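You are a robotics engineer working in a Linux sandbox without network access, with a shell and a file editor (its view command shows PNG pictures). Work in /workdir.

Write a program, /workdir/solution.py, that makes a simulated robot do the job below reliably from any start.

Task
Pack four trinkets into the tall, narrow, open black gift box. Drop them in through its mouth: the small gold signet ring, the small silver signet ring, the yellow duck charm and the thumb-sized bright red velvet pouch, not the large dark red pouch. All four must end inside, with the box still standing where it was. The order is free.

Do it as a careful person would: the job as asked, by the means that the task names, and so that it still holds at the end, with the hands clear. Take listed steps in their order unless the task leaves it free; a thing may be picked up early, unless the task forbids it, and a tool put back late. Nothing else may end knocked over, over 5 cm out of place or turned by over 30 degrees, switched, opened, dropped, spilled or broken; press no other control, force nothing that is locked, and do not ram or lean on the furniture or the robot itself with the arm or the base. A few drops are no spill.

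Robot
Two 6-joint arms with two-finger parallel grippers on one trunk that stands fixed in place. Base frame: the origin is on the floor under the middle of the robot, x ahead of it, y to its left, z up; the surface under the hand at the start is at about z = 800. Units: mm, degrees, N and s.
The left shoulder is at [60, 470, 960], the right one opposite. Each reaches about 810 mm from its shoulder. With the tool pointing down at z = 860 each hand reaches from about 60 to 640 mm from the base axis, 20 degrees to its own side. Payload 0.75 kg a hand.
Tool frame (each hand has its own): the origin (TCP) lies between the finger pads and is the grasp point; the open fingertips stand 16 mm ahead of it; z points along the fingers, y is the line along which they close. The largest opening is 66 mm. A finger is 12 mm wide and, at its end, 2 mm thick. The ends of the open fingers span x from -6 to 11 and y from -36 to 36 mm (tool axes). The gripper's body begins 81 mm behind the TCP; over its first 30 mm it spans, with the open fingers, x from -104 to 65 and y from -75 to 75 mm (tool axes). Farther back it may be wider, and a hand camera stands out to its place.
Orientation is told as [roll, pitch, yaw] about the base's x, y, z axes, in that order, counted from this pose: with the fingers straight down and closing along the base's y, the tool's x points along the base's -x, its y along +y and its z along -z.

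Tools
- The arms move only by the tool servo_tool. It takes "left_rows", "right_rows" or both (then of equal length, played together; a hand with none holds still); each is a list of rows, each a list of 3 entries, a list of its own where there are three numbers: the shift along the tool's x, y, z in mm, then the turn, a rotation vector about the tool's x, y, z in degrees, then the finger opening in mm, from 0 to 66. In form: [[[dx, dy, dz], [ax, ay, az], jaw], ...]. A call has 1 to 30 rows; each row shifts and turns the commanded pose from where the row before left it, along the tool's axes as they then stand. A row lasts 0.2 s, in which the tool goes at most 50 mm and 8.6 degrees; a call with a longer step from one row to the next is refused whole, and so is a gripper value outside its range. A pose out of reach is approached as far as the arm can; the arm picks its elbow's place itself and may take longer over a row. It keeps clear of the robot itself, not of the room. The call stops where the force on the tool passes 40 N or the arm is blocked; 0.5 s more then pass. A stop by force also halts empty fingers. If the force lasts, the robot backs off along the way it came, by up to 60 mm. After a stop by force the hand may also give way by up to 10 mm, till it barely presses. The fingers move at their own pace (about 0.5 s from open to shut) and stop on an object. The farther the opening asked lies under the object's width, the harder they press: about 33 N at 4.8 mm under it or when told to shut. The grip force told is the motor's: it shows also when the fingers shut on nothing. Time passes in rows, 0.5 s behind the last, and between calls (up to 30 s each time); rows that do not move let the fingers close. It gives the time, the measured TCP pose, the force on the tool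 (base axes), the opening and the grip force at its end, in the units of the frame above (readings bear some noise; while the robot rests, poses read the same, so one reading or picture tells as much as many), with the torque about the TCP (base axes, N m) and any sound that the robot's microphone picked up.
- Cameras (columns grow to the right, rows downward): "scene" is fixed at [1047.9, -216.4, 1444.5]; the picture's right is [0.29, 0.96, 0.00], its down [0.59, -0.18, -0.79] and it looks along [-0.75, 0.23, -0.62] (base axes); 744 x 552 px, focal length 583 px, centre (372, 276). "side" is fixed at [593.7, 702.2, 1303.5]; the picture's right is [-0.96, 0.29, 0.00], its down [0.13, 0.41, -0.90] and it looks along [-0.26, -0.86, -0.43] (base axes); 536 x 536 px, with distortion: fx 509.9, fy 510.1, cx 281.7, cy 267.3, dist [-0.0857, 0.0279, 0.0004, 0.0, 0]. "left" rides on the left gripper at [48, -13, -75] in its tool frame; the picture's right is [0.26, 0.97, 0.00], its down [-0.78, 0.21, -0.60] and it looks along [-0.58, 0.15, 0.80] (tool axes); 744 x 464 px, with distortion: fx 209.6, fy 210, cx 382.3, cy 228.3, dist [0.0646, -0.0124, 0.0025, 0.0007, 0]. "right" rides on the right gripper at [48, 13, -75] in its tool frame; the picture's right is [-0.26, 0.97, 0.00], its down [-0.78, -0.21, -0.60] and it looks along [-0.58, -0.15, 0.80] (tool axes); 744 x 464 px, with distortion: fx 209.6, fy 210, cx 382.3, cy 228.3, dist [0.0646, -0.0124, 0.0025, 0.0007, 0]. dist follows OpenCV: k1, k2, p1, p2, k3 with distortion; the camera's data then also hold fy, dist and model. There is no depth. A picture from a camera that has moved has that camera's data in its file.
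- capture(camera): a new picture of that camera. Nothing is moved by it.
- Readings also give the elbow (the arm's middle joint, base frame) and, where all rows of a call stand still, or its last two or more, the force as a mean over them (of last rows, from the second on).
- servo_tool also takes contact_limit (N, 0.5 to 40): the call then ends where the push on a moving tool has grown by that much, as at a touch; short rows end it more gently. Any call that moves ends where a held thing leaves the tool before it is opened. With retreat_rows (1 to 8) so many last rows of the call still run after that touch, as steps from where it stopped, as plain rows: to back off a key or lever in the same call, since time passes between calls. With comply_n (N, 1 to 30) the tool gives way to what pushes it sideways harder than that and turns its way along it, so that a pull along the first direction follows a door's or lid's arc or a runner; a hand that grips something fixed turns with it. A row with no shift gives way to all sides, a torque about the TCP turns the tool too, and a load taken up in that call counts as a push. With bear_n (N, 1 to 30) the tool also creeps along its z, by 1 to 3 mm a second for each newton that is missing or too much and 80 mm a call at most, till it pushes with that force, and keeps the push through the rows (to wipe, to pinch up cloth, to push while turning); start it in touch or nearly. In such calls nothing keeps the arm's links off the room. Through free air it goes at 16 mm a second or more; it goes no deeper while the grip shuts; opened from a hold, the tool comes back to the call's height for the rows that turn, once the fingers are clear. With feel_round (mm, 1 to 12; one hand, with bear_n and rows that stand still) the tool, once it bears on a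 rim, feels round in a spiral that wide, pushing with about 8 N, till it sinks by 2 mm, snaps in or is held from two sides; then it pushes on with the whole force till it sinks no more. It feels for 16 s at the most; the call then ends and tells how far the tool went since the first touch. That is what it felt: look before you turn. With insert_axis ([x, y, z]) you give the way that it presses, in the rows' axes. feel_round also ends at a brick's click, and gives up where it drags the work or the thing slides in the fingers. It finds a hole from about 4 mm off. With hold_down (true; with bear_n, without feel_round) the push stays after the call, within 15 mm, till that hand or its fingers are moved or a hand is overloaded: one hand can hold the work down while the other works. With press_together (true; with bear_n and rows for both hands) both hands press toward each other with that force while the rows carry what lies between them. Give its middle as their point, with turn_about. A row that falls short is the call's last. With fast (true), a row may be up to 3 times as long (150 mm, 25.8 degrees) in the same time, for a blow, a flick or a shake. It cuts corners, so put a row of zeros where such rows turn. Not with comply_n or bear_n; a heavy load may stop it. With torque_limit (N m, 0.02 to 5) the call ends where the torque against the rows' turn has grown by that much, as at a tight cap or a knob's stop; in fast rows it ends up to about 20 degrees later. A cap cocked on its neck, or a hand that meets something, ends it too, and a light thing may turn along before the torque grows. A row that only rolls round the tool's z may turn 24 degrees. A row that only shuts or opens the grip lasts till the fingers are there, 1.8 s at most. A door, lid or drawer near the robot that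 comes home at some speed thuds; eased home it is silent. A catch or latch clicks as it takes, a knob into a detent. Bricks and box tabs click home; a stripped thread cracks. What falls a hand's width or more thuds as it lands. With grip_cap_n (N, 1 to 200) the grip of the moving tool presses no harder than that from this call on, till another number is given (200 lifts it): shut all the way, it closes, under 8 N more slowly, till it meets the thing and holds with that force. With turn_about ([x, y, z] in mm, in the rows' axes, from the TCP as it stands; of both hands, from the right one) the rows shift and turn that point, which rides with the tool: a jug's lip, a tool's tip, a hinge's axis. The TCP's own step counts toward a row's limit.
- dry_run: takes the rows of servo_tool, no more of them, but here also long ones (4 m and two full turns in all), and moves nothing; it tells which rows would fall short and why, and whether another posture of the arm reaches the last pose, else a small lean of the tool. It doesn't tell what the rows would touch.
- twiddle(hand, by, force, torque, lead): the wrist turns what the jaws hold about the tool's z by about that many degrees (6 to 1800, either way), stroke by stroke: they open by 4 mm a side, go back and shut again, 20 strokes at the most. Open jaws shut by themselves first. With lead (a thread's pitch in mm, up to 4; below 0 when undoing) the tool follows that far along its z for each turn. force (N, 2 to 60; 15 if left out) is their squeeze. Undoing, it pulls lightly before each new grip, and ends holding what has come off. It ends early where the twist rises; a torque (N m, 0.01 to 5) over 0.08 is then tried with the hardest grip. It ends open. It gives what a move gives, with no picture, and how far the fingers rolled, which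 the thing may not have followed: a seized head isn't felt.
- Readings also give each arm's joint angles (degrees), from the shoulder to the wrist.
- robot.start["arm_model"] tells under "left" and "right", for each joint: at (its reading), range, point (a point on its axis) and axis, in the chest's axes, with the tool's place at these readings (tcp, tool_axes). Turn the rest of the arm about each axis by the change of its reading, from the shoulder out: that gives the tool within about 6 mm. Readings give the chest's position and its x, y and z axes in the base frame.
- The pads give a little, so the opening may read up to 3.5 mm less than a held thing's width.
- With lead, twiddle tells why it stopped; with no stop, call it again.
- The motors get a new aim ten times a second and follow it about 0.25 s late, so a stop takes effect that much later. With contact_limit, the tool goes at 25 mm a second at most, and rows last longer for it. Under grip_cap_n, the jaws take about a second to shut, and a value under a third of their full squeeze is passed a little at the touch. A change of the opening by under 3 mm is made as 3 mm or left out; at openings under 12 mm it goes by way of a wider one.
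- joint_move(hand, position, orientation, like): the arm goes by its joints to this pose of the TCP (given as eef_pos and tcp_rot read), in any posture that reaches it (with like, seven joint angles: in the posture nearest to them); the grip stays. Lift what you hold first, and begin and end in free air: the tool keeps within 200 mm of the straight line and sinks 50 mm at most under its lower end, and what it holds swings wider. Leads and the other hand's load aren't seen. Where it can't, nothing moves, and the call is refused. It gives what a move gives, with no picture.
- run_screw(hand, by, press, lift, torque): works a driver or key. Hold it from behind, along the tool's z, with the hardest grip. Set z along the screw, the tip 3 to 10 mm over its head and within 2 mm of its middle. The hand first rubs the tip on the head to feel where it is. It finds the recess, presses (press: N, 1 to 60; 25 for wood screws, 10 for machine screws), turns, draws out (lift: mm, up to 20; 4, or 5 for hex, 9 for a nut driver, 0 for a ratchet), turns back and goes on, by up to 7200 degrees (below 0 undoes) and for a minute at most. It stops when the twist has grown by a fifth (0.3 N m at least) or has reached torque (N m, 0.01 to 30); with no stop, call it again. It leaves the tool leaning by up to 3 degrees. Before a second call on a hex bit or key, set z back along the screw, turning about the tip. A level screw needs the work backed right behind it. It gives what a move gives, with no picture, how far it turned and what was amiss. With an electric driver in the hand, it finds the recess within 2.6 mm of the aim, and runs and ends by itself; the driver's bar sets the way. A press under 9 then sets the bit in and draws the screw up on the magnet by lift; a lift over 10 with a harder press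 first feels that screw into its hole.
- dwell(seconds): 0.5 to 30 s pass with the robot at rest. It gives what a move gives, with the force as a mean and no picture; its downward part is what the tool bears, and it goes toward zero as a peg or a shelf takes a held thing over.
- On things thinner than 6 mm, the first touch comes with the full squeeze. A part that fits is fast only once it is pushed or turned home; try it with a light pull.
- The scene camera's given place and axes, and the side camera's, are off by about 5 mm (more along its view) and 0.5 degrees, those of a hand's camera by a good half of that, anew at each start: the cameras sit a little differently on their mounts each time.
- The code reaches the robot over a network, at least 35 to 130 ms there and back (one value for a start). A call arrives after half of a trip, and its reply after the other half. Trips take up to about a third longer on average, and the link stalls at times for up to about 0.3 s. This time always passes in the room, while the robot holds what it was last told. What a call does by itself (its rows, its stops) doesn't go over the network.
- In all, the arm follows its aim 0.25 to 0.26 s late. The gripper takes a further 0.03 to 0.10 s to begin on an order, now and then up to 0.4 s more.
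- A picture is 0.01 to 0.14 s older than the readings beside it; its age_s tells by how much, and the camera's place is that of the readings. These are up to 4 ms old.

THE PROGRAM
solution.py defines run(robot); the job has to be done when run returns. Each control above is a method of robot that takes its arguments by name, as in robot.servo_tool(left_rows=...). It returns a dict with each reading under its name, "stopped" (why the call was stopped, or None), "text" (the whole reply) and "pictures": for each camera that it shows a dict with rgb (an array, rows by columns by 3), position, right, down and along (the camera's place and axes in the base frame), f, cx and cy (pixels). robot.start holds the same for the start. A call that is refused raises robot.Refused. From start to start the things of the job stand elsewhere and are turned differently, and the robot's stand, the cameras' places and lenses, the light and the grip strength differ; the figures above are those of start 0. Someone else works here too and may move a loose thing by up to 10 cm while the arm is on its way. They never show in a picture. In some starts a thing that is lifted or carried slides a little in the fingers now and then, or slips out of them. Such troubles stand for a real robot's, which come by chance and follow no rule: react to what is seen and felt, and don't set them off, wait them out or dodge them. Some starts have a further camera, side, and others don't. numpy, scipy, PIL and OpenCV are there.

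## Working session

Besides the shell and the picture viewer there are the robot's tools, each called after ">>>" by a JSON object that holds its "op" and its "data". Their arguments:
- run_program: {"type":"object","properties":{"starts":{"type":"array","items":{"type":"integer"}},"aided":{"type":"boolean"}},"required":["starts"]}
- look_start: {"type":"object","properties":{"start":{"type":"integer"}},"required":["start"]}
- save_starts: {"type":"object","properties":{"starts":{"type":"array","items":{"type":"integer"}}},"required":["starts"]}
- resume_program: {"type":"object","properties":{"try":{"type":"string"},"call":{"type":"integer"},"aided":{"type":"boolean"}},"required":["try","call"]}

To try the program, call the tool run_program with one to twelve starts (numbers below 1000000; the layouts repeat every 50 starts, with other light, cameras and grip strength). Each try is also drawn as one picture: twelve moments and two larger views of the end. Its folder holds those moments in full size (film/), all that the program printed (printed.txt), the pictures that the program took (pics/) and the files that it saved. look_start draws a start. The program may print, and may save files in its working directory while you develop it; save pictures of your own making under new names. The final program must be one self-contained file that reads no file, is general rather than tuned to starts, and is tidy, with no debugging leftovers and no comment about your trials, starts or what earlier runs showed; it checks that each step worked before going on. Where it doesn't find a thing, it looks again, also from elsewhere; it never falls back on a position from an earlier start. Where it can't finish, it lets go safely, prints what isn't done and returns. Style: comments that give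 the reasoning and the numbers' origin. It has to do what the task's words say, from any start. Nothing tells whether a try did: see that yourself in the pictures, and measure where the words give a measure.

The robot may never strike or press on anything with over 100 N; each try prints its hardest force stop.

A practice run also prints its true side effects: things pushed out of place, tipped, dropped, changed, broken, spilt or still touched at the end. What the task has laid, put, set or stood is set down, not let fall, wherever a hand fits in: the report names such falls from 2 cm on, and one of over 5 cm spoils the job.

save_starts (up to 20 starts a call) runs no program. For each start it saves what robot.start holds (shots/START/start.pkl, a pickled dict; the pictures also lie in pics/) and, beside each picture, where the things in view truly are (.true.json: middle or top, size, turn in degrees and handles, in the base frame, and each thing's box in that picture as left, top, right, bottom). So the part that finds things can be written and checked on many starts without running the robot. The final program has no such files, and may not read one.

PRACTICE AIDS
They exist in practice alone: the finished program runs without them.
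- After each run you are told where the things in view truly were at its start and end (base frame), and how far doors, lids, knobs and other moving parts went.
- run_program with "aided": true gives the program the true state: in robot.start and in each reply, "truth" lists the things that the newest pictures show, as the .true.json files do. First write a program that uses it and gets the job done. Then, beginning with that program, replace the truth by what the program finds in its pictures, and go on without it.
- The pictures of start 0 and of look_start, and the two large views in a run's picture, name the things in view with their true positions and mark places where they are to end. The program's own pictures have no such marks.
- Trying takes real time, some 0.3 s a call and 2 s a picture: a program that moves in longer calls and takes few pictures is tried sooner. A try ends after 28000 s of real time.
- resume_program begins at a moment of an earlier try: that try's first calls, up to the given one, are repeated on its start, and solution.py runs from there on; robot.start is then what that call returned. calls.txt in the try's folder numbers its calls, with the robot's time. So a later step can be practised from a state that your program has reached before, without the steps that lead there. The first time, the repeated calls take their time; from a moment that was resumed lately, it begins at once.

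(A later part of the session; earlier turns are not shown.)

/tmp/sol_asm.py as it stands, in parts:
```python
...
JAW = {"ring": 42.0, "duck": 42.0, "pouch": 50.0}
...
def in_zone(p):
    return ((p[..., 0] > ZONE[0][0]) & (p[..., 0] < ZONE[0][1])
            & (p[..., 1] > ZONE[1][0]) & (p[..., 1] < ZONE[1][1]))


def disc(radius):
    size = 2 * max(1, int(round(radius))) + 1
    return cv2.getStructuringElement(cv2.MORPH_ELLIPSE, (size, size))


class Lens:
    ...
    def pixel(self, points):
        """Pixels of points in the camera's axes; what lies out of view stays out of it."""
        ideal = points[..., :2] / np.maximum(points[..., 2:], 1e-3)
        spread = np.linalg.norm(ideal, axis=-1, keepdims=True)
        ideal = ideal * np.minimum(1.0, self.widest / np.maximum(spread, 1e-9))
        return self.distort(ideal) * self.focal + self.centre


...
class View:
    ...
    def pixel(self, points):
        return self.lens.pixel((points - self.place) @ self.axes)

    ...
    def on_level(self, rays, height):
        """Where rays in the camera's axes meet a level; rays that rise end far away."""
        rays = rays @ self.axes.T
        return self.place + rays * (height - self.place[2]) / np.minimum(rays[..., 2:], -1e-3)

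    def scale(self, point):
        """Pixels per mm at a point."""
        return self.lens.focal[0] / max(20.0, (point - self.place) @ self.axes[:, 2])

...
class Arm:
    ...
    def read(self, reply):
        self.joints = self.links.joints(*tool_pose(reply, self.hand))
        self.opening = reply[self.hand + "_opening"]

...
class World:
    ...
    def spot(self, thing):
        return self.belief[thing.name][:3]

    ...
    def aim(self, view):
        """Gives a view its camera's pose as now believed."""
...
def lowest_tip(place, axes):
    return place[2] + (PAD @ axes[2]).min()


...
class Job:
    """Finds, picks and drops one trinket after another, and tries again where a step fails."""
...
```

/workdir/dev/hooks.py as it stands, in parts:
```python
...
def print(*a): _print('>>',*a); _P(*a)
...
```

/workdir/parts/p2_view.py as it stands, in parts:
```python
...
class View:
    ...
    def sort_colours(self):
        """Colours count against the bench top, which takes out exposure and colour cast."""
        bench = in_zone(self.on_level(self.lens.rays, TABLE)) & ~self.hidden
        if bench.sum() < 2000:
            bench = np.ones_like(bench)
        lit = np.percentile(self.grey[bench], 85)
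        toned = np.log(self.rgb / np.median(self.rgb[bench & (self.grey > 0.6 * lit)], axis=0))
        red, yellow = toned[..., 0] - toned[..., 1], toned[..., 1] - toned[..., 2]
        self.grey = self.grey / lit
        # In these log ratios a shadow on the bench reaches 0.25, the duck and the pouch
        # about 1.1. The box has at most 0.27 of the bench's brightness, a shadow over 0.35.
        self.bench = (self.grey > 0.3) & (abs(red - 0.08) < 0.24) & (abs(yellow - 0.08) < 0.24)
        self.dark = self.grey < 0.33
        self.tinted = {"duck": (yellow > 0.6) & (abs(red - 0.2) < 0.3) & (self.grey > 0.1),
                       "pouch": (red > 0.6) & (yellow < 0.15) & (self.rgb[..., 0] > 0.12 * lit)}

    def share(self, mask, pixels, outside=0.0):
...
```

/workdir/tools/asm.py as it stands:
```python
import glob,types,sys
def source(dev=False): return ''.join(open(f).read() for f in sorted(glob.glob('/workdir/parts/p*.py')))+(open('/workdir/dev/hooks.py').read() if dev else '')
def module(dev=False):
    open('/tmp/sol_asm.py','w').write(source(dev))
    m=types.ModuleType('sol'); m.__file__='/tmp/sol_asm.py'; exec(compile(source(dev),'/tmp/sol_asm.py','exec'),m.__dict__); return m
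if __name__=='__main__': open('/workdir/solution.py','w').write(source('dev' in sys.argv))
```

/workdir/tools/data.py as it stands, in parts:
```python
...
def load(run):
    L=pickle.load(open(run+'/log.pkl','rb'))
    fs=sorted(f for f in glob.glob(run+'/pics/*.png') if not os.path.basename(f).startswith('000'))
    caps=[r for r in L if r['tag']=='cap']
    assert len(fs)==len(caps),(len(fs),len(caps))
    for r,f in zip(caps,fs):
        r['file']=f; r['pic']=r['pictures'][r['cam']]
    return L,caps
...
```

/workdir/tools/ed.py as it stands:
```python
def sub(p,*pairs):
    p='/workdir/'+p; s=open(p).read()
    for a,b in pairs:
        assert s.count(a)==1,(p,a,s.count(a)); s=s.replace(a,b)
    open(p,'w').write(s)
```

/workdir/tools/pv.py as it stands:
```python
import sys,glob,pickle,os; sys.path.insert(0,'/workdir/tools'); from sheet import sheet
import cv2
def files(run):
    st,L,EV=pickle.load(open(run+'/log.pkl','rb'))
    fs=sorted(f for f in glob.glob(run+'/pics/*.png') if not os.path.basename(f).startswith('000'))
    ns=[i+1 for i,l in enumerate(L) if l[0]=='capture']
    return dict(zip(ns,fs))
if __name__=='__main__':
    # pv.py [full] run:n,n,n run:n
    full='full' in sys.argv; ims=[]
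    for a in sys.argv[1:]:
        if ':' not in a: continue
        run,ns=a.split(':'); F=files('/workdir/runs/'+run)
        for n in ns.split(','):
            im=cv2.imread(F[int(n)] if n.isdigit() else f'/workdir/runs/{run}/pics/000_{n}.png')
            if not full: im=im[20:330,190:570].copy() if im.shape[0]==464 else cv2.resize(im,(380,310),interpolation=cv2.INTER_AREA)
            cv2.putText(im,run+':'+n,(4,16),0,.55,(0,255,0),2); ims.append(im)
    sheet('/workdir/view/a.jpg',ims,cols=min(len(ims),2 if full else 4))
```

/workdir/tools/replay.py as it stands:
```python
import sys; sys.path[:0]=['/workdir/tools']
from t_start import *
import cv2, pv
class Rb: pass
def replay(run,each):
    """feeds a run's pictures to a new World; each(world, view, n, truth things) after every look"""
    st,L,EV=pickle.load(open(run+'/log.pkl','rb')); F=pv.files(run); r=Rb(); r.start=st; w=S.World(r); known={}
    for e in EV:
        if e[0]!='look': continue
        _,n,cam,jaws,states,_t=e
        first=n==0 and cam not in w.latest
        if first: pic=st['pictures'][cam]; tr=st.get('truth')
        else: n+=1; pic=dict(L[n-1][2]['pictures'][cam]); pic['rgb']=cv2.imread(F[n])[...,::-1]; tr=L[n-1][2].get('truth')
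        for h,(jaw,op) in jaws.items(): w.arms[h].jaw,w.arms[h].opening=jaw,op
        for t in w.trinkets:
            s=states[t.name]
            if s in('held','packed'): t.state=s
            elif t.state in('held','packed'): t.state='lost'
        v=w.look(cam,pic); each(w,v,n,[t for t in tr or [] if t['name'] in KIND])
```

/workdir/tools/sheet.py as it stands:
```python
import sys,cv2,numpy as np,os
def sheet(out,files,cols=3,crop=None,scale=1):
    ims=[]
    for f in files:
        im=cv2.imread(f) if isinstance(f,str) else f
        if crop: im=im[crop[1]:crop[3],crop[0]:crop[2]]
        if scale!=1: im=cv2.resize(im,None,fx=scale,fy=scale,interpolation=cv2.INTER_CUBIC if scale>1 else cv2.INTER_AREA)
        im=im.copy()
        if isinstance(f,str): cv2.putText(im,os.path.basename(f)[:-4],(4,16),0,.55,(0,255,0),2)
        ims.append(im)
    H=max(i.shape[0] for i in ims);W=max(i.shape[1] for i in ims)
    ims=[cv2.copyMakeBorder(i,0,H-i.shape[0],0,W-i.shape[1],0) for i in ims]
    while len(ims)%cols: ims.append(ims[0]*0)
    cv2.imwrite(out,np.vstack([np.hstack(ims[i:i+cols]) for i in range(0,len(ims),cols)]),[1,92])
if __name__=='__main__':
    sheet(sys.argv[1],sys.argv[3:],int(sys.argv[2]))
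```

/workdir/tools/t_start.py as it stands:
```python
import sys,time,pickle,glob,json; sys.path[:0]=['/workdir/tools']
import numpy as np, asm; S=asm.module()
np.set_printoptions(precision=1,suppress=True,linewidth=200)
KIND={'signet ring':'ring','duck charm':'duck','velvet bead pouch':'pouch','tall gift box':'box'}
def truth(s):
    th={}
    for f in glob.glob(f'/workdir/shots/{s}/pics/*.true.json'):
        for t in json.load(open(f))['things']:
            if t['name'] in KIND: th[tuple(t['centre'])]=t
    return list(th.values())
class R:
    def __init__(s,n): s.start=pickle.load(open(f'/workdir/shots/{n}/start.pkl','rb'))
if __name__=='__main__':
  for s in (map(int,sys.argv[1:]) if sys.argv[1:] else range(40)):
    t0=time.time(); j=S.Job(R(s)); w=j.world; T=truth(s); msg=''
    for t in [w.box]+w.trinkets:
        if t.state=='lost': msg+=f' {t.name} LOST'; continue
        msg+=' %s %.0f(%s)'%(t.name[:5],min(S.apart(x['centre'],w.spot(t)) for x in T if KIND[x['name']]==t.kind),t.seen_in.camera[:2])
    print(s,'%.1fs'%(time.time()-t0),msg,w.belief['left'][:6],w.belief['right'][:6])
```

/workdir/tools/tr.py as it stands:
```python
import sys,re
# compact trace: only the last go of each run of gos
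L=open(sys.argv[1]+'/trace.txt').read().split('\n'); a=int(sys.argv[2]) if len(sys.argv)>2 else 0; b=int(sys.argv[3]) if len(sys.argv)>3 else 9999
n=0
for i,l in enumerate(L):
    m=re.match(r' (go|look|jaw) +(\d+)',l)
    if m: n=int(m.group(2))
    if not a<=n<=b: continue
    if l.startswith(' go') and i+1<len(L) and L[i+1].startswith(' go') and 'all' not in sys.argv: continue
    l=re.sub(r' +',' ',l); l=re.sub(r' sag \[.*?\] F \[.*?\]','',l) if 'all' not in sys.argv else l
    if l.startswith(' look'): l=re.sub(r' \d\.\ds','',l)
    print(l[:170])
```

View /workdir/view/a.jpg

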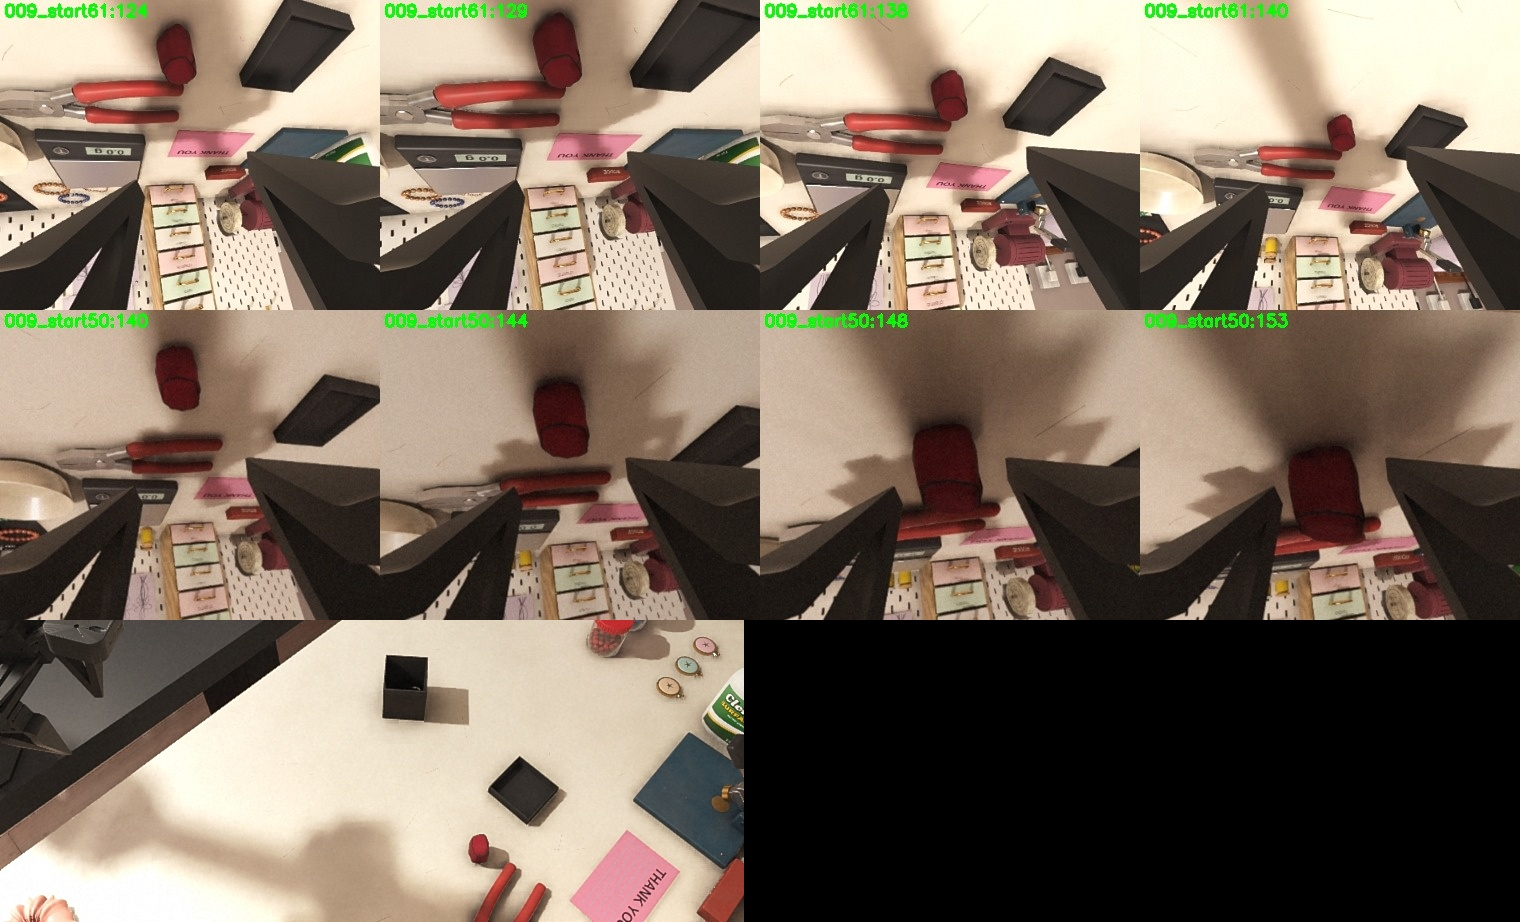

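```bash
cd /workdir && cat > tools/t_red.py <<'EOF'
import sys; sys.path[:0]=['/workdir/tools']
from replay import *
import replay as RP
S=RP.S; ims=[]
for run in sorted(glob.glob('/workdir/runs/00[89]_*')):
    done=[]
    def each(w,v,n,T):
        t=w.trinkets[3]
        if done or v.camera not in S.HANDS or w.arms[v.camera].jaw!=S.JAW['pouch'] or t.state!='lying': return
        h=S.lowest_tip(v.tcp,v.tool)-800
        if h>120: return
        done.append(1)
        bench=S.in_zone(v.on_level(v.lens.rays,800))&~v.hidden; g=v.rgb@np.float32([.2,.3,.5]); lit=np.percentile(g[bench],85)
        toned=np.log(v.rgb/np.median(v.rgb[bench&(g>.6*lit)],axis=0)); red=toned[...,0]-toned[...,1]; yel=toned[...,1]-toned[...,2]
        px=v.pixel(w.spot(t)); yy,xx=np.mgrid[:464,:744]; d=np.hypot(xx-px[0],yy-px[1])/v.scale(w.spot(t))
        m=cv2.erode(np.uint8((red>.6)&~v.hidden&(v.rgb[...,0]>.12*lit)),S.disc(1))>0
        P=v.on_level(v.lens.rays,808); a=m&(d<10); b=m&(d>30)&(P[...,0]<760)&(P[...,1]<0)
        f=lambda x,k:np.percentile(x[k],[5,50,95]).round(2).tolist() if k.sum()>10 else None
        print(run[14:],'pouch r',f(red,a),'y',f(yel,a),'| other r',f(red,b),'y',f(yel,b))
        c=lambda im:cv2.resize(cv2.getRectSubPix(im,(160,160),(float(px[0]),float(px[1])+20)),(190,190))
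        ims.append(c(np.uint8(np.clip(v.rgb,0,255))[...,::-1].copy())); ims.append(c(cv2.applyColorMap(np.uint8(np.clip(128+yel*350,0,255)),cv2.COLORMAP_JET)*np.uint8(red>.6)[...,None]))
    replay(run,each)
from sheet import sheet; sheet('/workdir/view/a.jpg',ims,cols=8)
EOF
python3 tools/t_red.py
```

```text
008_start1 pouch r [0.75, 1.16, 1.24] y [-0.28, -0.23, -0.12] | other r [0.79, 0.93, 1.06] y [-0.01, 0.04, 0.09]
008_start14 pouch r [0.85, 1.14, 1.23] y [-0.23, -0.17, -0.08] | other r [0.76, 0.88, 0.99] y [0.01, 0.06, 0.1]
008_start18 pouch r [0.79, 1.12, 1.25] y [-0.25, -0.18, -0.07] | other r [0.62, 0.63, 0.65] y [-0.23, -0.2, -0.19]
008_start2 pouch r [0.85, 1.19, 1.3] y [-0.23, -0.18, -0.07] | other r [0.79, 0.88, 0.95] y [0.02, 0.05, 0.08]
008_start34 pouch r [0.76, 1.22, 1.3] y [-0.29, -0.24, -0.12] | other r [0.69, 0.88, 1.02] y [-0.01, 0.02, 0.06]
009_start50 pouch r [0.86, 1.23, 1.41] y [-0.29, -0.18, -0.02] | other r [0.77, 0.89, 1.05] y [0.02, 0.07, 0.14]
009_start52 pouch r [0.85, 1.19, 1.29] y [-0.23, -0.19, -0.08] | other r [0.77, 0.88, 0.96] y [0.02, 0.06, 0.08]
009_start53 pouch r [0.78, 1.15, 1.2] y [-0.26, -0.23, -0.12] | other r [0.83, 0.9, 1.04] y [-0.01, 0.03, 0.07]
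009_start54 pouch r [0.87, 1.18, 1.28] y [-0.26, -0.19, -0.08] | other r [0.76, 0.87, 0.98] y [-0.01, 0.04, 0.08]
009_start55 pouch r [0.83, 1.15, 1.23] y [-0.23, -0.19, -0.08] | other r [0.73, 0.82, 0.97] y [-0.0, 0.02, 0.07]
009_start56 pouch r [0.79, 1.17, 1.24] y [-0.26, -0.2, -0.11] | other r [0.64, 0.83, 0.97] y [-0.01, 0.02, 0.06]
009_start57 pouch r [0.83, 1.19, 1.3] y [-0.25, -0.18, -0.03] | other r [0.8, 0.91, 1.02] y [-0.01, 0.05, 0.12]
009_start58 pouch r [0.84, 1.09, 1.22] y [-0.23, -0.17, -0.08] | other r [0.75, 0.84, 0.94] y [-0.0, 0.05, 0.11]
009_start59 pouch r [0.75, 1.12, 1.19] y [-0.22, -0.17, -0.07] | other r [0.8, 0.86, 1.01] y [0.01, 0.03, 0.07]
009_start60 pouch r [0.77, 1.21, 1.28] y [-0.2, -0.16, -0.04] | other r [0.73, 0.97, 1.06] y [-0.0, 0.07, 0.11]
009_start61 pouch r [0.69, 1.12, 1.22] y [-0.21, -0.16, -0.04] | other r [0.74, 0.88, 1.01] y [0.01, 0.04, 0.07]
009_start62 pouch r [0.83, 1.15, 1.21] y [-0.22, -0.19, -0.09] | other r [0.75, 0.85, 0.9] y [0.01, 0.05, 0.08]
```

View /workdir/view/a.jpg

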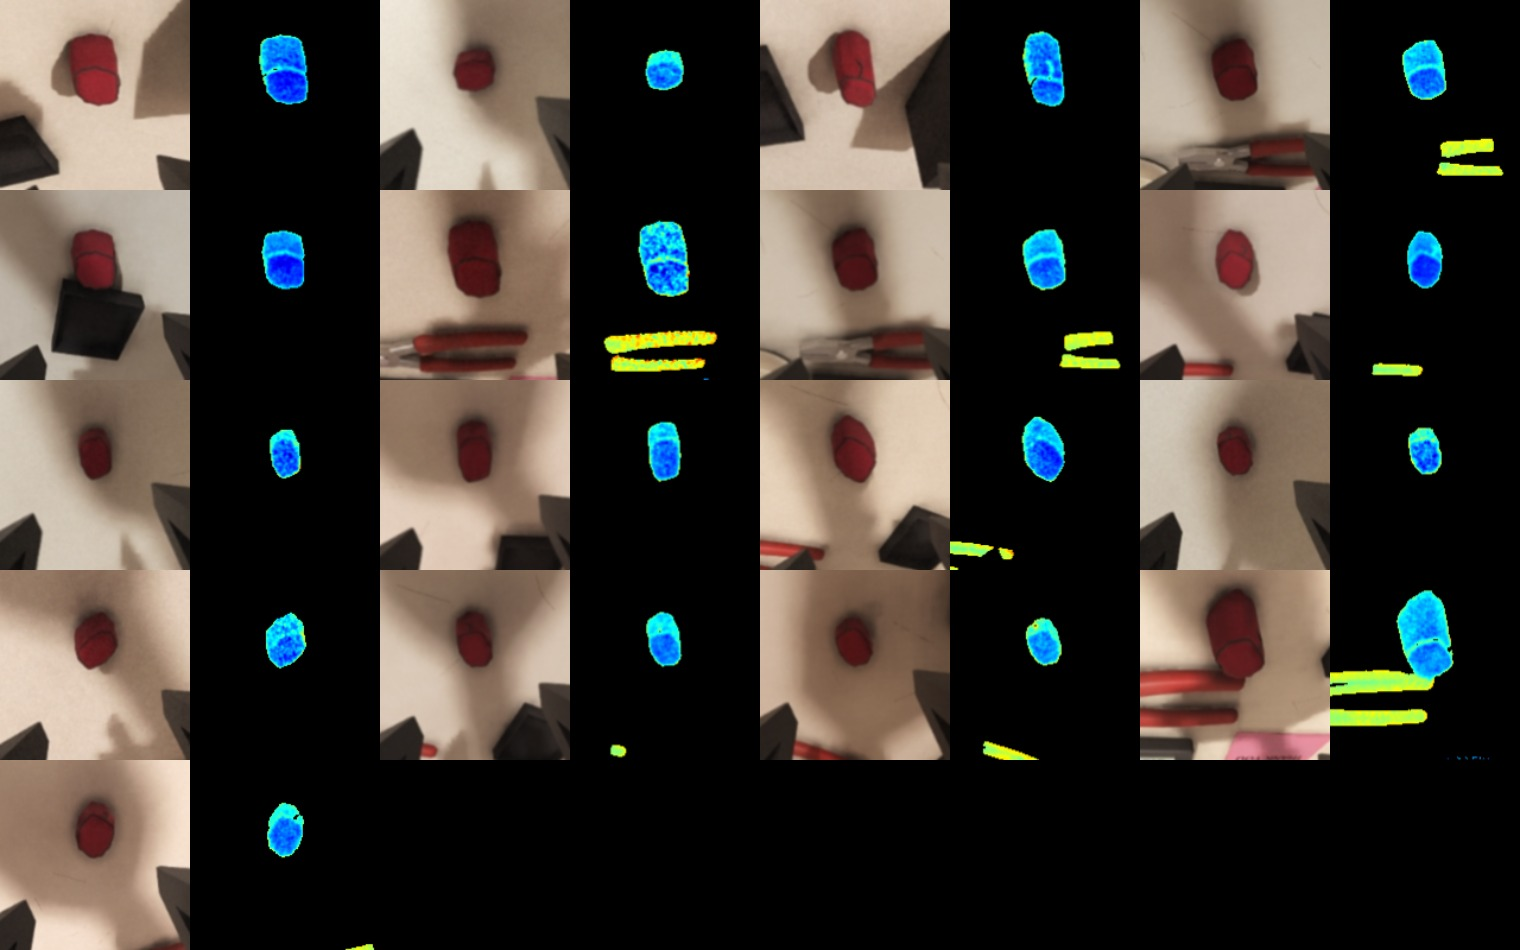

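```bash
cd /workdir && python3 - <<'EOF'
import sys; sys.path.insert(0,'tools')
from ed import sub
sub('parts/p2_view.py',('''        self.tinted = {"duck": (yellow > 0.6) & (abs(red - 0.2) < 0.3) & (self.grey > 0.1),
                       "pouch": (red > 0.6) & (yellow < 0.15) & (self.rgb[..., 0] > 0.12 * lit)}
''','''        # The pouch is crimson (yellow about -0.17), the pliers' handles scarlet (+0.04): neighbours vote.
        self.reddish=reddish = (red > 0.6) & (self.rgb[..., 0] > 0.12 * lit)
        self.tinted = {"duck": (yellow > 0.6) & (abs(red - 0.2) < 0.3) & (self.grey > 0.1),
                       "pouch": reddish & (cv2.blur(reddish * (yellow + 0.03), (7, 7)) < 0)}
'''))
EOF
cat > tools/t_red2.py <<'EOF'
import sys; sys.path[:0]=['/workdir/tools']
from replay import *
import replay as RP
S=RP.S; out=[]
def one(tag,w,v):
    t=w.trinkets[3]
    if t.state!='lying': return
    px=v.pixel(w.spot(t)); 
    if not(20<px[0]<v.lens.width-20 and 20<px[1]<v.lens.height-20): return
    yy,xx=np.mgrid[:v.lens.height,:v.lens.width]; d=np.hypot(xx-px[0],yy-px[1])/v.scale(w.spot(t))<16
    a=(v.reddish&d&~v.hidden).sum()
    if a>60: out.append((round((v.tinted['pouch']&d&~v.hidden).sum()/a,2),tag,v.camera,t.seen_in is v and round(float(t.sighting.merit),2)))
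for s in range(40):
    w=S.Job(R(s)).world
    for v in w.latest.values(): one(s,w,w.aim(v))
for run in sorted(glob.glob('/workdir/runs/009_*')): replay(run,lambda w,v,n,T:one(run[14:]+':%d'%n,w,v))
print(len(out)); out.sort(key=lambda o:o[0]); print(out[:25]); print('unseen',[o for o in out if not o[3]][:40])
EOF
timeout 560 python3 tools/t_red2.py
```

```text
408
[(np.float64(0.71), 26, 'scene', False), (np.float64(0.83), 29, 'scene', False), (np.float64(0.86), '009_start61:19', 'left', False), (np.float64(0.89), '009_start61:23', 'left', False), (np.float64(0.9), '009_start61:30', 'left', False), (np.float64(0.91), 0, 'scene', False), (np.float64(0.91), 24, 'side', False), (np.float64(0.91), '009_start60:102', 'right', 0.92), (np.float64(0.92), 4, 'scene', False), (np.float64(0.93), 27, 'side', False), (np.float64(0.93), '009_start62:41', 'left', 0.93), (np.float64(0.94), 14, 'scene', False), (np.float64(0.94), 39, 'side', False), (np.float64(0.94), '009_start61:7', 'left', 0.85), (np.float64(0.94), '009_start61:198', 'side', 0.95), (np.float64(0.94), '009_start61:244', 'left', 0.82), (np.float64(0.95), 6, 'scene', False), (np.float64(0.95), 15, 'scene', False), (np.float64(0.95), 18, 'scene', False), (np.float64(0.95), 18, 'side', False), (np.float64(0.95), 23, 'scene', False), (np.float64(0.95), '009_start52:6', 'side', 0.96), (np.float64(0.95), '009_start54:33', 'left', 0.78), (np.float64(0.95), '009_start57:131', 'right', 0.96), (np.float64(0.95), '009_start60:97', 'right', 0.95)]
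unseen [(np.float64(0.71), 26, 'scene', False), (np.float64(0.83), 29, 'scene', False), (np.float64(0.86), '009_start61:19', 'left', False), (np.float64(0.89), '009_start61:23', 'left', False), (np.float64(0.9), '009_start61:30', 'left', False), (np.float64(0.91), 0, 'scene', False), (np.float64(0.91), 24, 'side', False), (np.float64(0.92), 4, 'scene', False), (np.float64(0.93), 27, 'side', False), (np.float64(0.94), 14, 'scene', False), (np.float64(0.94), 39, 'side', False), (np.float64(0.95), 6, 'scene', False), (np.float64(0.95), 15, 'scene', False), (np.float64(0.95), 18, 'scene', False), (np.float64(0.95), 18, 'side', False), (np.float64(0.95), 23, 'scene', False), (np.float64(0.97), 5, 'scene', False), (np.float64(0.97), 8, 'scene', False), (np.float64(0.97), 9, 'scene', False), (np.float64(0.97), 19, 'scene', False), (np.float64(0.97), 22, 'scene', False), (np.float64(0.97), 30, 'scene', False), (np.float64(0.97), 38, 'scene', False), (np.float64(0.98), 13, 'scene', False), (np.float64(0.98), 25, 'scene', False), (np.float64(0.98), 28, 'side', False), (np.float64(0.98), 35, 'side', False), (np.float64(0.99), 2, 'scene', False), (np.float64(0.99), 7, 'scene', False), (np.float64(0.99), 12, 'scene', False), (np.float64(0.99), 12, 'side', False), (np.float64(0.99), 14, 'side', False), (np.float64(0.99), 21, 'scene', False), (np.float64(0.99), 21, 'side', False), (np.float64(0.99), '009_start61:10', 'left', False), (np.float64(1.0), 0, 'side', False), (np.float64(1.0), 1, 'scene', False), (np.float64(1.0), 1, 'side', False), (np.float64(1.0), 2, 'side', False), (np.float64(1.0), 3, 'scene', False)]
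```

```bash
cd /workdir && cat > tools/t_boxmove.py <<'EOF'
import sys,glob,pickle; import numpy as np
for pat in sys.argv[1:]:
  for run in sorted(glob.glob(f'/workdir/runs/{pat}_*')):
    st,L,EV=pickle.load(open(run+'/log.pkl','rb')); last={}; msg=[]
    for i,(n,k,e) in enumerate([(0,0,st)]+L):
        for t in e.get('truth') or []:
            if t['name'] in('signet ring','duck charm','velvet bead pouch') or 'index card' in t['name'] or 'pendant' in t['name'] or 'bangle' in t['name']: continue
            c=np.array(t['centre']); p=last.get(t['name'])
            if p is not None and 0.9<np.linalg.norm(c-p[1])<40: msg.append(f"{t['name']} {p[0]}-{i} {(c-p[1]).tolist()}")
            last[t['name']]=(i,c)
    print(run[14:],msg)
EOF
python3 tools/t_boxmove.py 009
```

```text
009_start50 []
009_start52 []
009_start53 []
009_start54 ['tall gift box 102-103 [-3.0, -1.0, 0.0]']
009_start55 []
009_start56 ['tall gift box 121-122 [-1.0, 2.0, 0.0]']
009_start57 ['tall gift box 115-116 [-2.0, 0.0, 0.0]']
009_start58 []
009_start59 []
009_start60 ['tall gift box 90-91 [-1.0, 0.0, 0.0]']
009_start61 []
009_start62 ['tall gift box 112-113 [-1.0, 1.0, 0.0]', 'tall gift box 149-150 [1.0, 0.0, 0.0]']
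```

```bash
cd /workdir && sed -i 's/self.reddish=reddish/reddish/' parts/p2_view.py && python3 tools/tr.py runs/009_start54 85 106 | cut -c1-150; python3 tools/tr.py runs/009_start57 104 118 | cut -c1-150; python3 tools/pv.py 009_start54:94,98,102,105 009_start57:107,111,115,118
```

```text
 look 85 left duck[602.4 104.1]e4.9
 go 89 left to [601.2 105.1 818.5] err [0.3 0.3 2.4] tip 3.4 q [-34. 65. 42. -3. 46. 9.] op 41.6
 look 90 left duck[602.4 104.1]e4.9
 jaw 91 left 0.0 -> 17.3 13.7 at [605.2 109. 820.5] t 146.3
 go 92 left to [577.8 131.8 967.5] err [1.5 2.2 4.8] tip 154.9 q [-33. 48. 45. -3. 60. 9.] op 17.3
 plan_drop left cost 1.5 yaw -60 lean 35
 plan_drop right cost 0.3 yaw 50 lean 11
 plan_drop left cost 1.5 yaw -60 lean 35
 go 93 left to [413. -99.7 957.2] err [-3. -3.8 -3.8] tip 136.2 q [-60. 58. 34. 1. 54. 1.] op 17.3
 look 94 left box[ 414.3 -102.1]e3.3
 go 97 left to [413. -99.8 917.2] err [ 1.9 0.6 -0.9] tip 99.1 q [-59. 59. 39. 1. 47. 2.] op 17.3
 look 98 left box[ 414.3 -102.1]e3.3
 go 101 left to [413. -99.8 894.8] err [ 0.1 1. -2. ] tip 75.6 q [-59. 59. 42. 0. 44. 2.] op 17.3
 look 102 left box[ 414.3 -102.1]e3.3
 jaw 103 left 27.3 -> 27.3 0.1 at [412.7 -99.1 892.3] t 168.1
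 go 104 left to [413. -99.9 957.2] err [ 1.3 1.5 -1.3] tip 138.7 q [-59. 58. 33. 1. 55. 1.] op 27.3
 look 105 left box[ 413.9 -102.2]e5.9 pouch[ 532. -261.5]e4.0
 plan_grip left pouch cost inf 0.0s
 plan_grip right pouch cost 0.0 yaw 30 lean -1 0.0s
 plan_drop right cost 0.0 yaw 50 lean -1
 plan_drop left cost 2.2 yaw -60 lean 35
 jaw 104 left 0.0 -> 14.6 13.9 at [567.8 143. 820. ] t 160.8
 go 105 left to [548.5 143.1 967.3] err [-1.5 1.9 -1.9] tip 148.2 q [-38. 53. 35. 12. 80. -36.] op 14.6
 plan_drop left cost 2.6 yaw -60 lean 43
 plan_drop right cost 0.1 yaw 40 lean 7
 plan_drop left cost 2.6 yaw -60 lean 43
 go 106 left to [ 452.9 -107.7 956.6] err [-1.4 -0.3 1.2] tip 141.2 q [-56. 59. 34. -2. 43. 8.] op 14.6
 look 107 left box[ 455.4 -112.4]e1.5 pouch[ 464.8 -288.2]e1.7
 go 110 left to [ 452.8 -107.9 916.6] err [ 0.4 0.9 -0. ] tip 100.0 q [-56. 61. 39. -2. 37. 9.] op 14.6
 look 111 left box[ 455.4 -112.5]e1.6 pouch[ 464.8 -288.2]e1.8
 go 114 left to [ 452.7 -107.9 895.1] err [ 1.4 -0.2 1. ] tip 79.5 q [-56. 62. 40. -3. 33. 10.] op 14.6
 look 115 left box[ 455.3 -112.4]e1.5 pouch[ 464.7 -288.1]e1.7
 jaw 116 left 24.6 -> 24.6 0.0 at [ 453.9 -108.9 895.1] t 181.5
 go 117 left to [ 452.7 -107.9 956.6] err [-0.5 -0. -4.5] tip 135.5 q [-56. 60. 34. -2. 43. 9.] op 24.6
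 look 118 left box[ 455.2 -112.4]e1.9 pouch[ 464.7 -288.2]e1.8
 plan_grip left pouch cost inf 0.0s
 plan_grip right pouch cost 0.0 yaw 30 lean -1 0.0s
 plan_drop right cost 0.0 yaw 40 lean -1
 plan_drop left cost 3.4 yaw -60 lean 43
```

View /workdir/view/a.jpg

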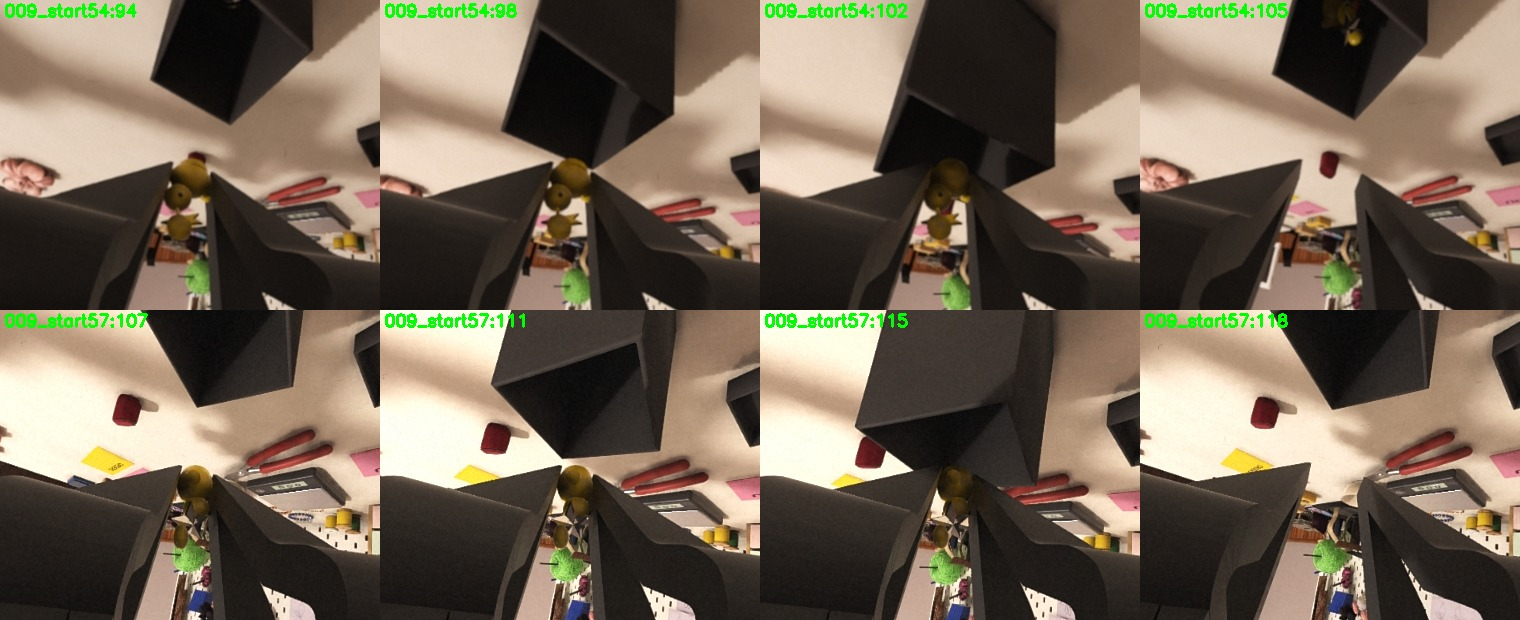

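```bash
cd /workdir && cat > tools/t_end.py <<'EOF'
"""last true place of each trinket relative to the box, jumps on the bench, grip openings (aided runs)"""
import sys,glob,pickle,re; import numpy as np
N=('signet ring','duck charm','velvet bead pouch')
for pat in sys.argv[1:]:
  for run in sorted(glob.glob(f'/workdir/runs/{pat}_*')):
    st,L,EV=pickle.load(open(run+'/log.pkl','rb')); box=None; inside={n:0 for n in N}; out=[]; spots={}
    for i,(n,k,e) in enumerate([(0,0,st)]+L):
        T=e.get('truth') or []
        for t in T:
            if t['name']=='tall gift box': box=np.array(t['centre'])
        for nm in N:
            ts=[np.array(t['centre']) for t in T if t['name']==nm]
            inside[nm]=max(inside[nm],sum(np.hypot(*(c-box)[:2])<36 and c[2]<860 for c in ts))
            for c in ts:
                if c[2]<819 and np.hypot(*(c-box)[:2])>36 and all(np.linalg.norm(c-p)>12 for p in spots.setdefault(nm,[])):
                    spots[nm].append(c)
                    if i>8: out.append(f'{nm[:6]}@{i}{c.astype(int).tolist()}')
    tr=open(run+'/trace.txt').read()
    ops=re.findall(r'jaw +\d+ \w+ 0.0 -> ([\d.]+)',tr)
    F=max(np.linalg.norm(e[h+'_wrist_force']) for n,k,e in L for h in('left','right') if h+'_wrist_force' in e)
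    print(run[14:],'cams',len(st['pictures']),'seen inside',list(map(int,inside.values())),'open',' '.join(ops),'Fmax %.0f'%F,out,[l[12:] for l in tr.split('\n') if l.startswith('>> Setb')])
EOF
python3 tools/t_end.py 009; python3 tools/tr.py runs/009_start60 36 62 | cut -c1-140
```

```text
009_start50 cams 4 seen inside [2, 1, 1] open 21.2 21.2 14.4 20.9 Fmax 34 [] []
009_start52 cams 4 seen inside [2, 1, 1] open 22.7 19.8 14.8 20.9 Fmax 32 [] []
009_start53 cams 4 seen inside [2, 1, 1] open 21.1 20.0 16.7 19.9 Fmax 33 [] []
009_start54 cams 4 seen inside [2, 1, 1] open 20.0 17.3 17.0 19.7 Fmax 33 ['signet@18[315, 134, 803]'] ['the first ring has been moved']
009_start55 cams 4 seen inside [2, 1, 1] open 21.4 19.8 14.6 17.1 Fmax 35 [] []
009_start56 cams 4 seen inside [2, 1, 1] open 22.1 22.5 16.6 20.7 Fmax 35 [] []
009_start57 cams 4 seen inside [2, 1, 1] open 19.9 21.6 14.6 17.4 Fmax 30 [] []
009_start58 cams 4 seen inside [2, 1, 1] open 21.1 22.1 16.7 21.3 Fmax 32 [] []
009_start59 cams 4 seen inside [2, 1, 1] open 22.3 21.5 17.1 16.8 Fmax 34 [] []
009_start60 cams 4 seen inside [2, 1, 1] open 22.7 15.7 18.0 19.8 Fmax 33 ['signet@53[334, -168, 803]'] ['the second ring is gone from its place']
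009_start61 cams 4 seen inside [2, 1, 0] open 22.1 22.1 16.6 Fmax 30 [] ['from near, that is not the pouch', 'the pouch is nowhere to be seen', 'from near, that is not the pouch', 'the pouch is nowhere to be seen']
009_start62 cams 4 seen inside [2, 1, 1] open 22.8 23.0 15.5 20.7 Fmax 35 [] []
 go 36 right to [ 447.9 -162.1 917.1] err [-1.5 1.5 -0.1] tip 99.9 q [38. 35. 74. 2. 60. -4.] op 22.7
 look 37 right box[ 443.9 -165.4]e2.4 pouch[ 530.5 -224.1]e3.1
 go 40 right to [ 448. -161.9 891.6] err [-0.4 0.1 -0.2] tip 74.3 q [38. 37. 76. 1. 56. -5.] op 22.7
 look 41 right box[ 444.2 -165.3]e2.3 pouch[ 530.8 -224. ]e3.0
 jaw 42 right 32.7 -> 32.8 0.2 at [ 447.5 -161.8 890.7] t 66.3
 go 43 right to [ 448.4 -161.8 957.1] err [-1. -0.2 -0.4] tip 139.6 q [38. 33. 70. 1. 67. -4.] op 32.8
 look 44 right box[ 444.4 -165.3]e2.3 pouch[ 531.1 -223.9]e2.9
 plan_grip left ring cost inf 0.0s
 plan_grip right ring cost 0.0 yaw 40 lean -1 0.1s
 plan_drop right cost 0.0 yaw 40 lean -1
 plan_drop left cost 6.3 yaw -50 lean 55
 go 45 right to [ 325.2 -223.8 966. ] err [ 2.1 -0.4 5. ] tip 155.0 q [42. 15. 92. 1. 74. -0.] op 41.8
 look 46 right box[ 444.5 -165.1]e2.2 second[ 322.1 -226.4]e1.8 duck[594.2 97.8]e3.2
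 plan_grip right ring cost 0.0 yaw 40 lean -1 0.1s
 go 50 right to [ 325. -224. 916.] err [ 0.4 -0.6 1. ] tip 101.0 q [43. 19. 98. 1. 65. 1.] op 41.8
 look 51 right box[ 444.5 -165.1]e2.2 second[ 322.1 -226.3]e1.7 duck[594.2 98. ]e3.2
 go 54 right to [ 324.6 -224.2 866. ] err [ 0.3 -0.9 0.3] tip 50.3 q [ 43. 24. 102. 1. 56. 1.] op 41.8
 look 55 right box[ 444.5 -165. ]e2.1 duck[594.2 98. ]e3.2
>> Setback: the second ring is gone from its place
 go 56 right to [ 325.5 -224.7 966. ] err [-0.4 -1.3 1.2] tip 151.2 q [43. 15. 92. 0. 74. 1.] op 41.8
 plan_grip left duck cost 1.2 yaw -30 lean 27 0.1s
 plan_drop left cost 5.1 yaw -60 lean 55
 plan_drop right cost 0.3 yaw 40 lean 11
 plan_grip right duck cost inf 0.1s
 go 59 left to [561.6 116.8 968.5] err [ -1.5 0.5 -19.8] tip 131.2 q [-36. 49. 47. 3. 58. -6.] op 42.0
 look 60 left duck[593.4 98.7]e2.5 pouch[ 530.6 -223. ]e2.0
 plan_grip left duck cost 1.2 yaw -30 lean 27 0.1s
```

```bash
cd /workdir && grep -n "jaw.* 0.0 ->" runs/009_start54/trace.txt runs/009_start60/trace.txt | cut -c1-120; python3 tools/tr.py runs/009_start60 128 168 | cut -c1-140
```

```text
runs/009_start54/trace.txt:60: jaw   44 left 0.0 -> 20.0 14.2 at [497.3 -42.4 821.4] t 74.5
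runs/009_start54/trace.txt:115: jaw   91 left 0.0 -> 17.3 13.7 at [605.2 109.  820.5] t 146.3
runs/009_start54/trace.txt:159: jaw  128 right 0.0 -> 17.0 13.5 at [ 535.8 -260.5  823.9] t 210.3
runs/009_start54/trace.txt:205: jaw  164 right 0.0 -> 19.7 13.6 at [316.3 134.6 819.3] t 267.3
runs/009_start60/trace.txt:39: jaw   30 right 0.0 -> 22.7 12.7 at [403.   87.6 820.6] t 45.4
runs/009_start60/trace.txt:101: jaw   79 left 0.0 -> 15.7 12.4 at [596.4  98.9 822.2] t 123.9
runs/009_start60/trace.txt:145: jaw  116 right 0.0 -> 18.0 14.5 at [ 530.9 -220.6  824.5] t 185.9
runs/009_start60/trace.txt:200: jaw  162 right 0.0 -> 19.8 16.3 at [ 335.  -167.5  816.4] t 252.2
 jaw 128 right 27.9 -> 27.8 0.2 at [ 443.6 -162.2 886.9] t 205.1
 go 129 right to [ 444. -162.4 956. ] err [-0.9 -0.5 0.3] tip 140.2 q [38. 41. 56. 1. 85. -3.] op 27.8
 look 130 right box[ 442.7 -163.5]e0.6
 go 131 right to [ 330. -330. 1080.] err [-1.9 -1.4 5.3] tip 268.0 q [ 25. -10. 97. 3. 77. -12.] op 65.9
 look 133 scene box[ 442.5 -163.5]e0.7 second[ 332.6 -168. ]e1.4
 look 134 side box[ 442.4 -163.5]e0.8 second[ 332.3 -168. ]e1.7
 look 135 left 
 look 136 right box[ 442.4 -163.5]e0.7 second[ 332.4 -168. ]e1.6
 plan_grip left ring cost 2.5 yaw -70 lean 39 0.0s
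 plan_drop left cost 4.0 yaw -60 lean 51
 plan_drop right cost 0.6 yaw 40 lean 15
 plan_grip right ring cost 0.0 yaw 40 lean -1 0.0s
 plan_drop right cost 0.0 yaw 40 lean -1
 plan_drop left cost 5.3 yaw -60 lean 51
 go 137 right to [ 335.6 -165.4 966. ] err [ -0.6 -0.7 -11.7] tip 138.3 q [47. 26. 80. 1. 77. 5.] op 42.0
 look 138 right box[ 442.4 -163.5]e0.7 second[ 332.4 -168. ]e1.6
 plan_grip right ring cost 0.0 yaw 40 lean -1 0.0s
 go 142 right to [ 335.3 -165.6 916. ] err [-0.5 -0. 0.5] tip 100.5 q [47. 27. 86. 1. 68. 6.] op 42.0
 look 143 right box[ 442.5 -163.5]e0.7 second[ 332.5 -168. ]e1.5
 go 146 right to [ 335. -165.9 866. ] err [ 0.6 -0.2 0.9] tip 50.9 q [47. 32. 90. 1. 61. 6.] op 42.0
 look 147 right box[ 442.5 -163.5]e0.7 second[ 332.5 -168. ]e1.5
 go 150 right to [ 334.8 -166.1 830. ] err [-1. -2.8 -2.6] tip 11.3 q [47. 35. 92. 1. 54. 6.] op 42.0
 look 151 right box[ 442.5 -163.4]e0.6 second[ 332.6 -167.9]e1.4
 go 154 right to [ 334.8 -166. 830. ] err [-1.2 -1.4 1.5] tip 15.5 q [47. 35. 93. 1. 54. 6.] op 42.0
 look 155 right box[ 442.5 -163.4]e0.6 second[ 332.6 -167.9]e1.4
 go 160 right to [ 334.8 -166.1 813.5] err [-0.5 -1.7 3.1] tip 0.6 q [47. 36. 93. 1. 53. 5.] op 42.0
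 look 161 right second[ 332.6 -167.9]e1.4
 jaw 162 right 0.0 -> 19.8 16.3 at [ 335. -167.5 816.4] t 252.2
 go 163 right to [ 336.3 -166.6 966. ] err [-1.9 0.8 1.2] tip 151.2 q [47. 24. 80. 1. 78. 5.] op 19.8
 plan_drop right cost 0.0 yaw 40 lean -1
 plan_drop left cost 5.3 yaw -60 lean 51
 plan_drop right cost 0.0 yaw 40 lean -1
 go 164 right to [ 444.1 -162.1 956. ] err [ 0.8 -0.6 -2.6] tip 137.4 q [38. 41. 56. 0. 85. -4.] op 19.8
 look 165 right box[ 442.5 -163.4]e0.6
 go 168 right to [ 444.1 -162.1 916. ] err [ 0.3 -1.4 -0.7] tip 99.3 q [38. 42. 62. 1. 78. -4.] op 19.8
```

```bash
cd /workdir && python3 tools/asm.py dev && python3 tools/t_start.py | grep -E "LOST| [1-9][0-9]\(" | cut -c1-90; echo built
```

```text
built
```

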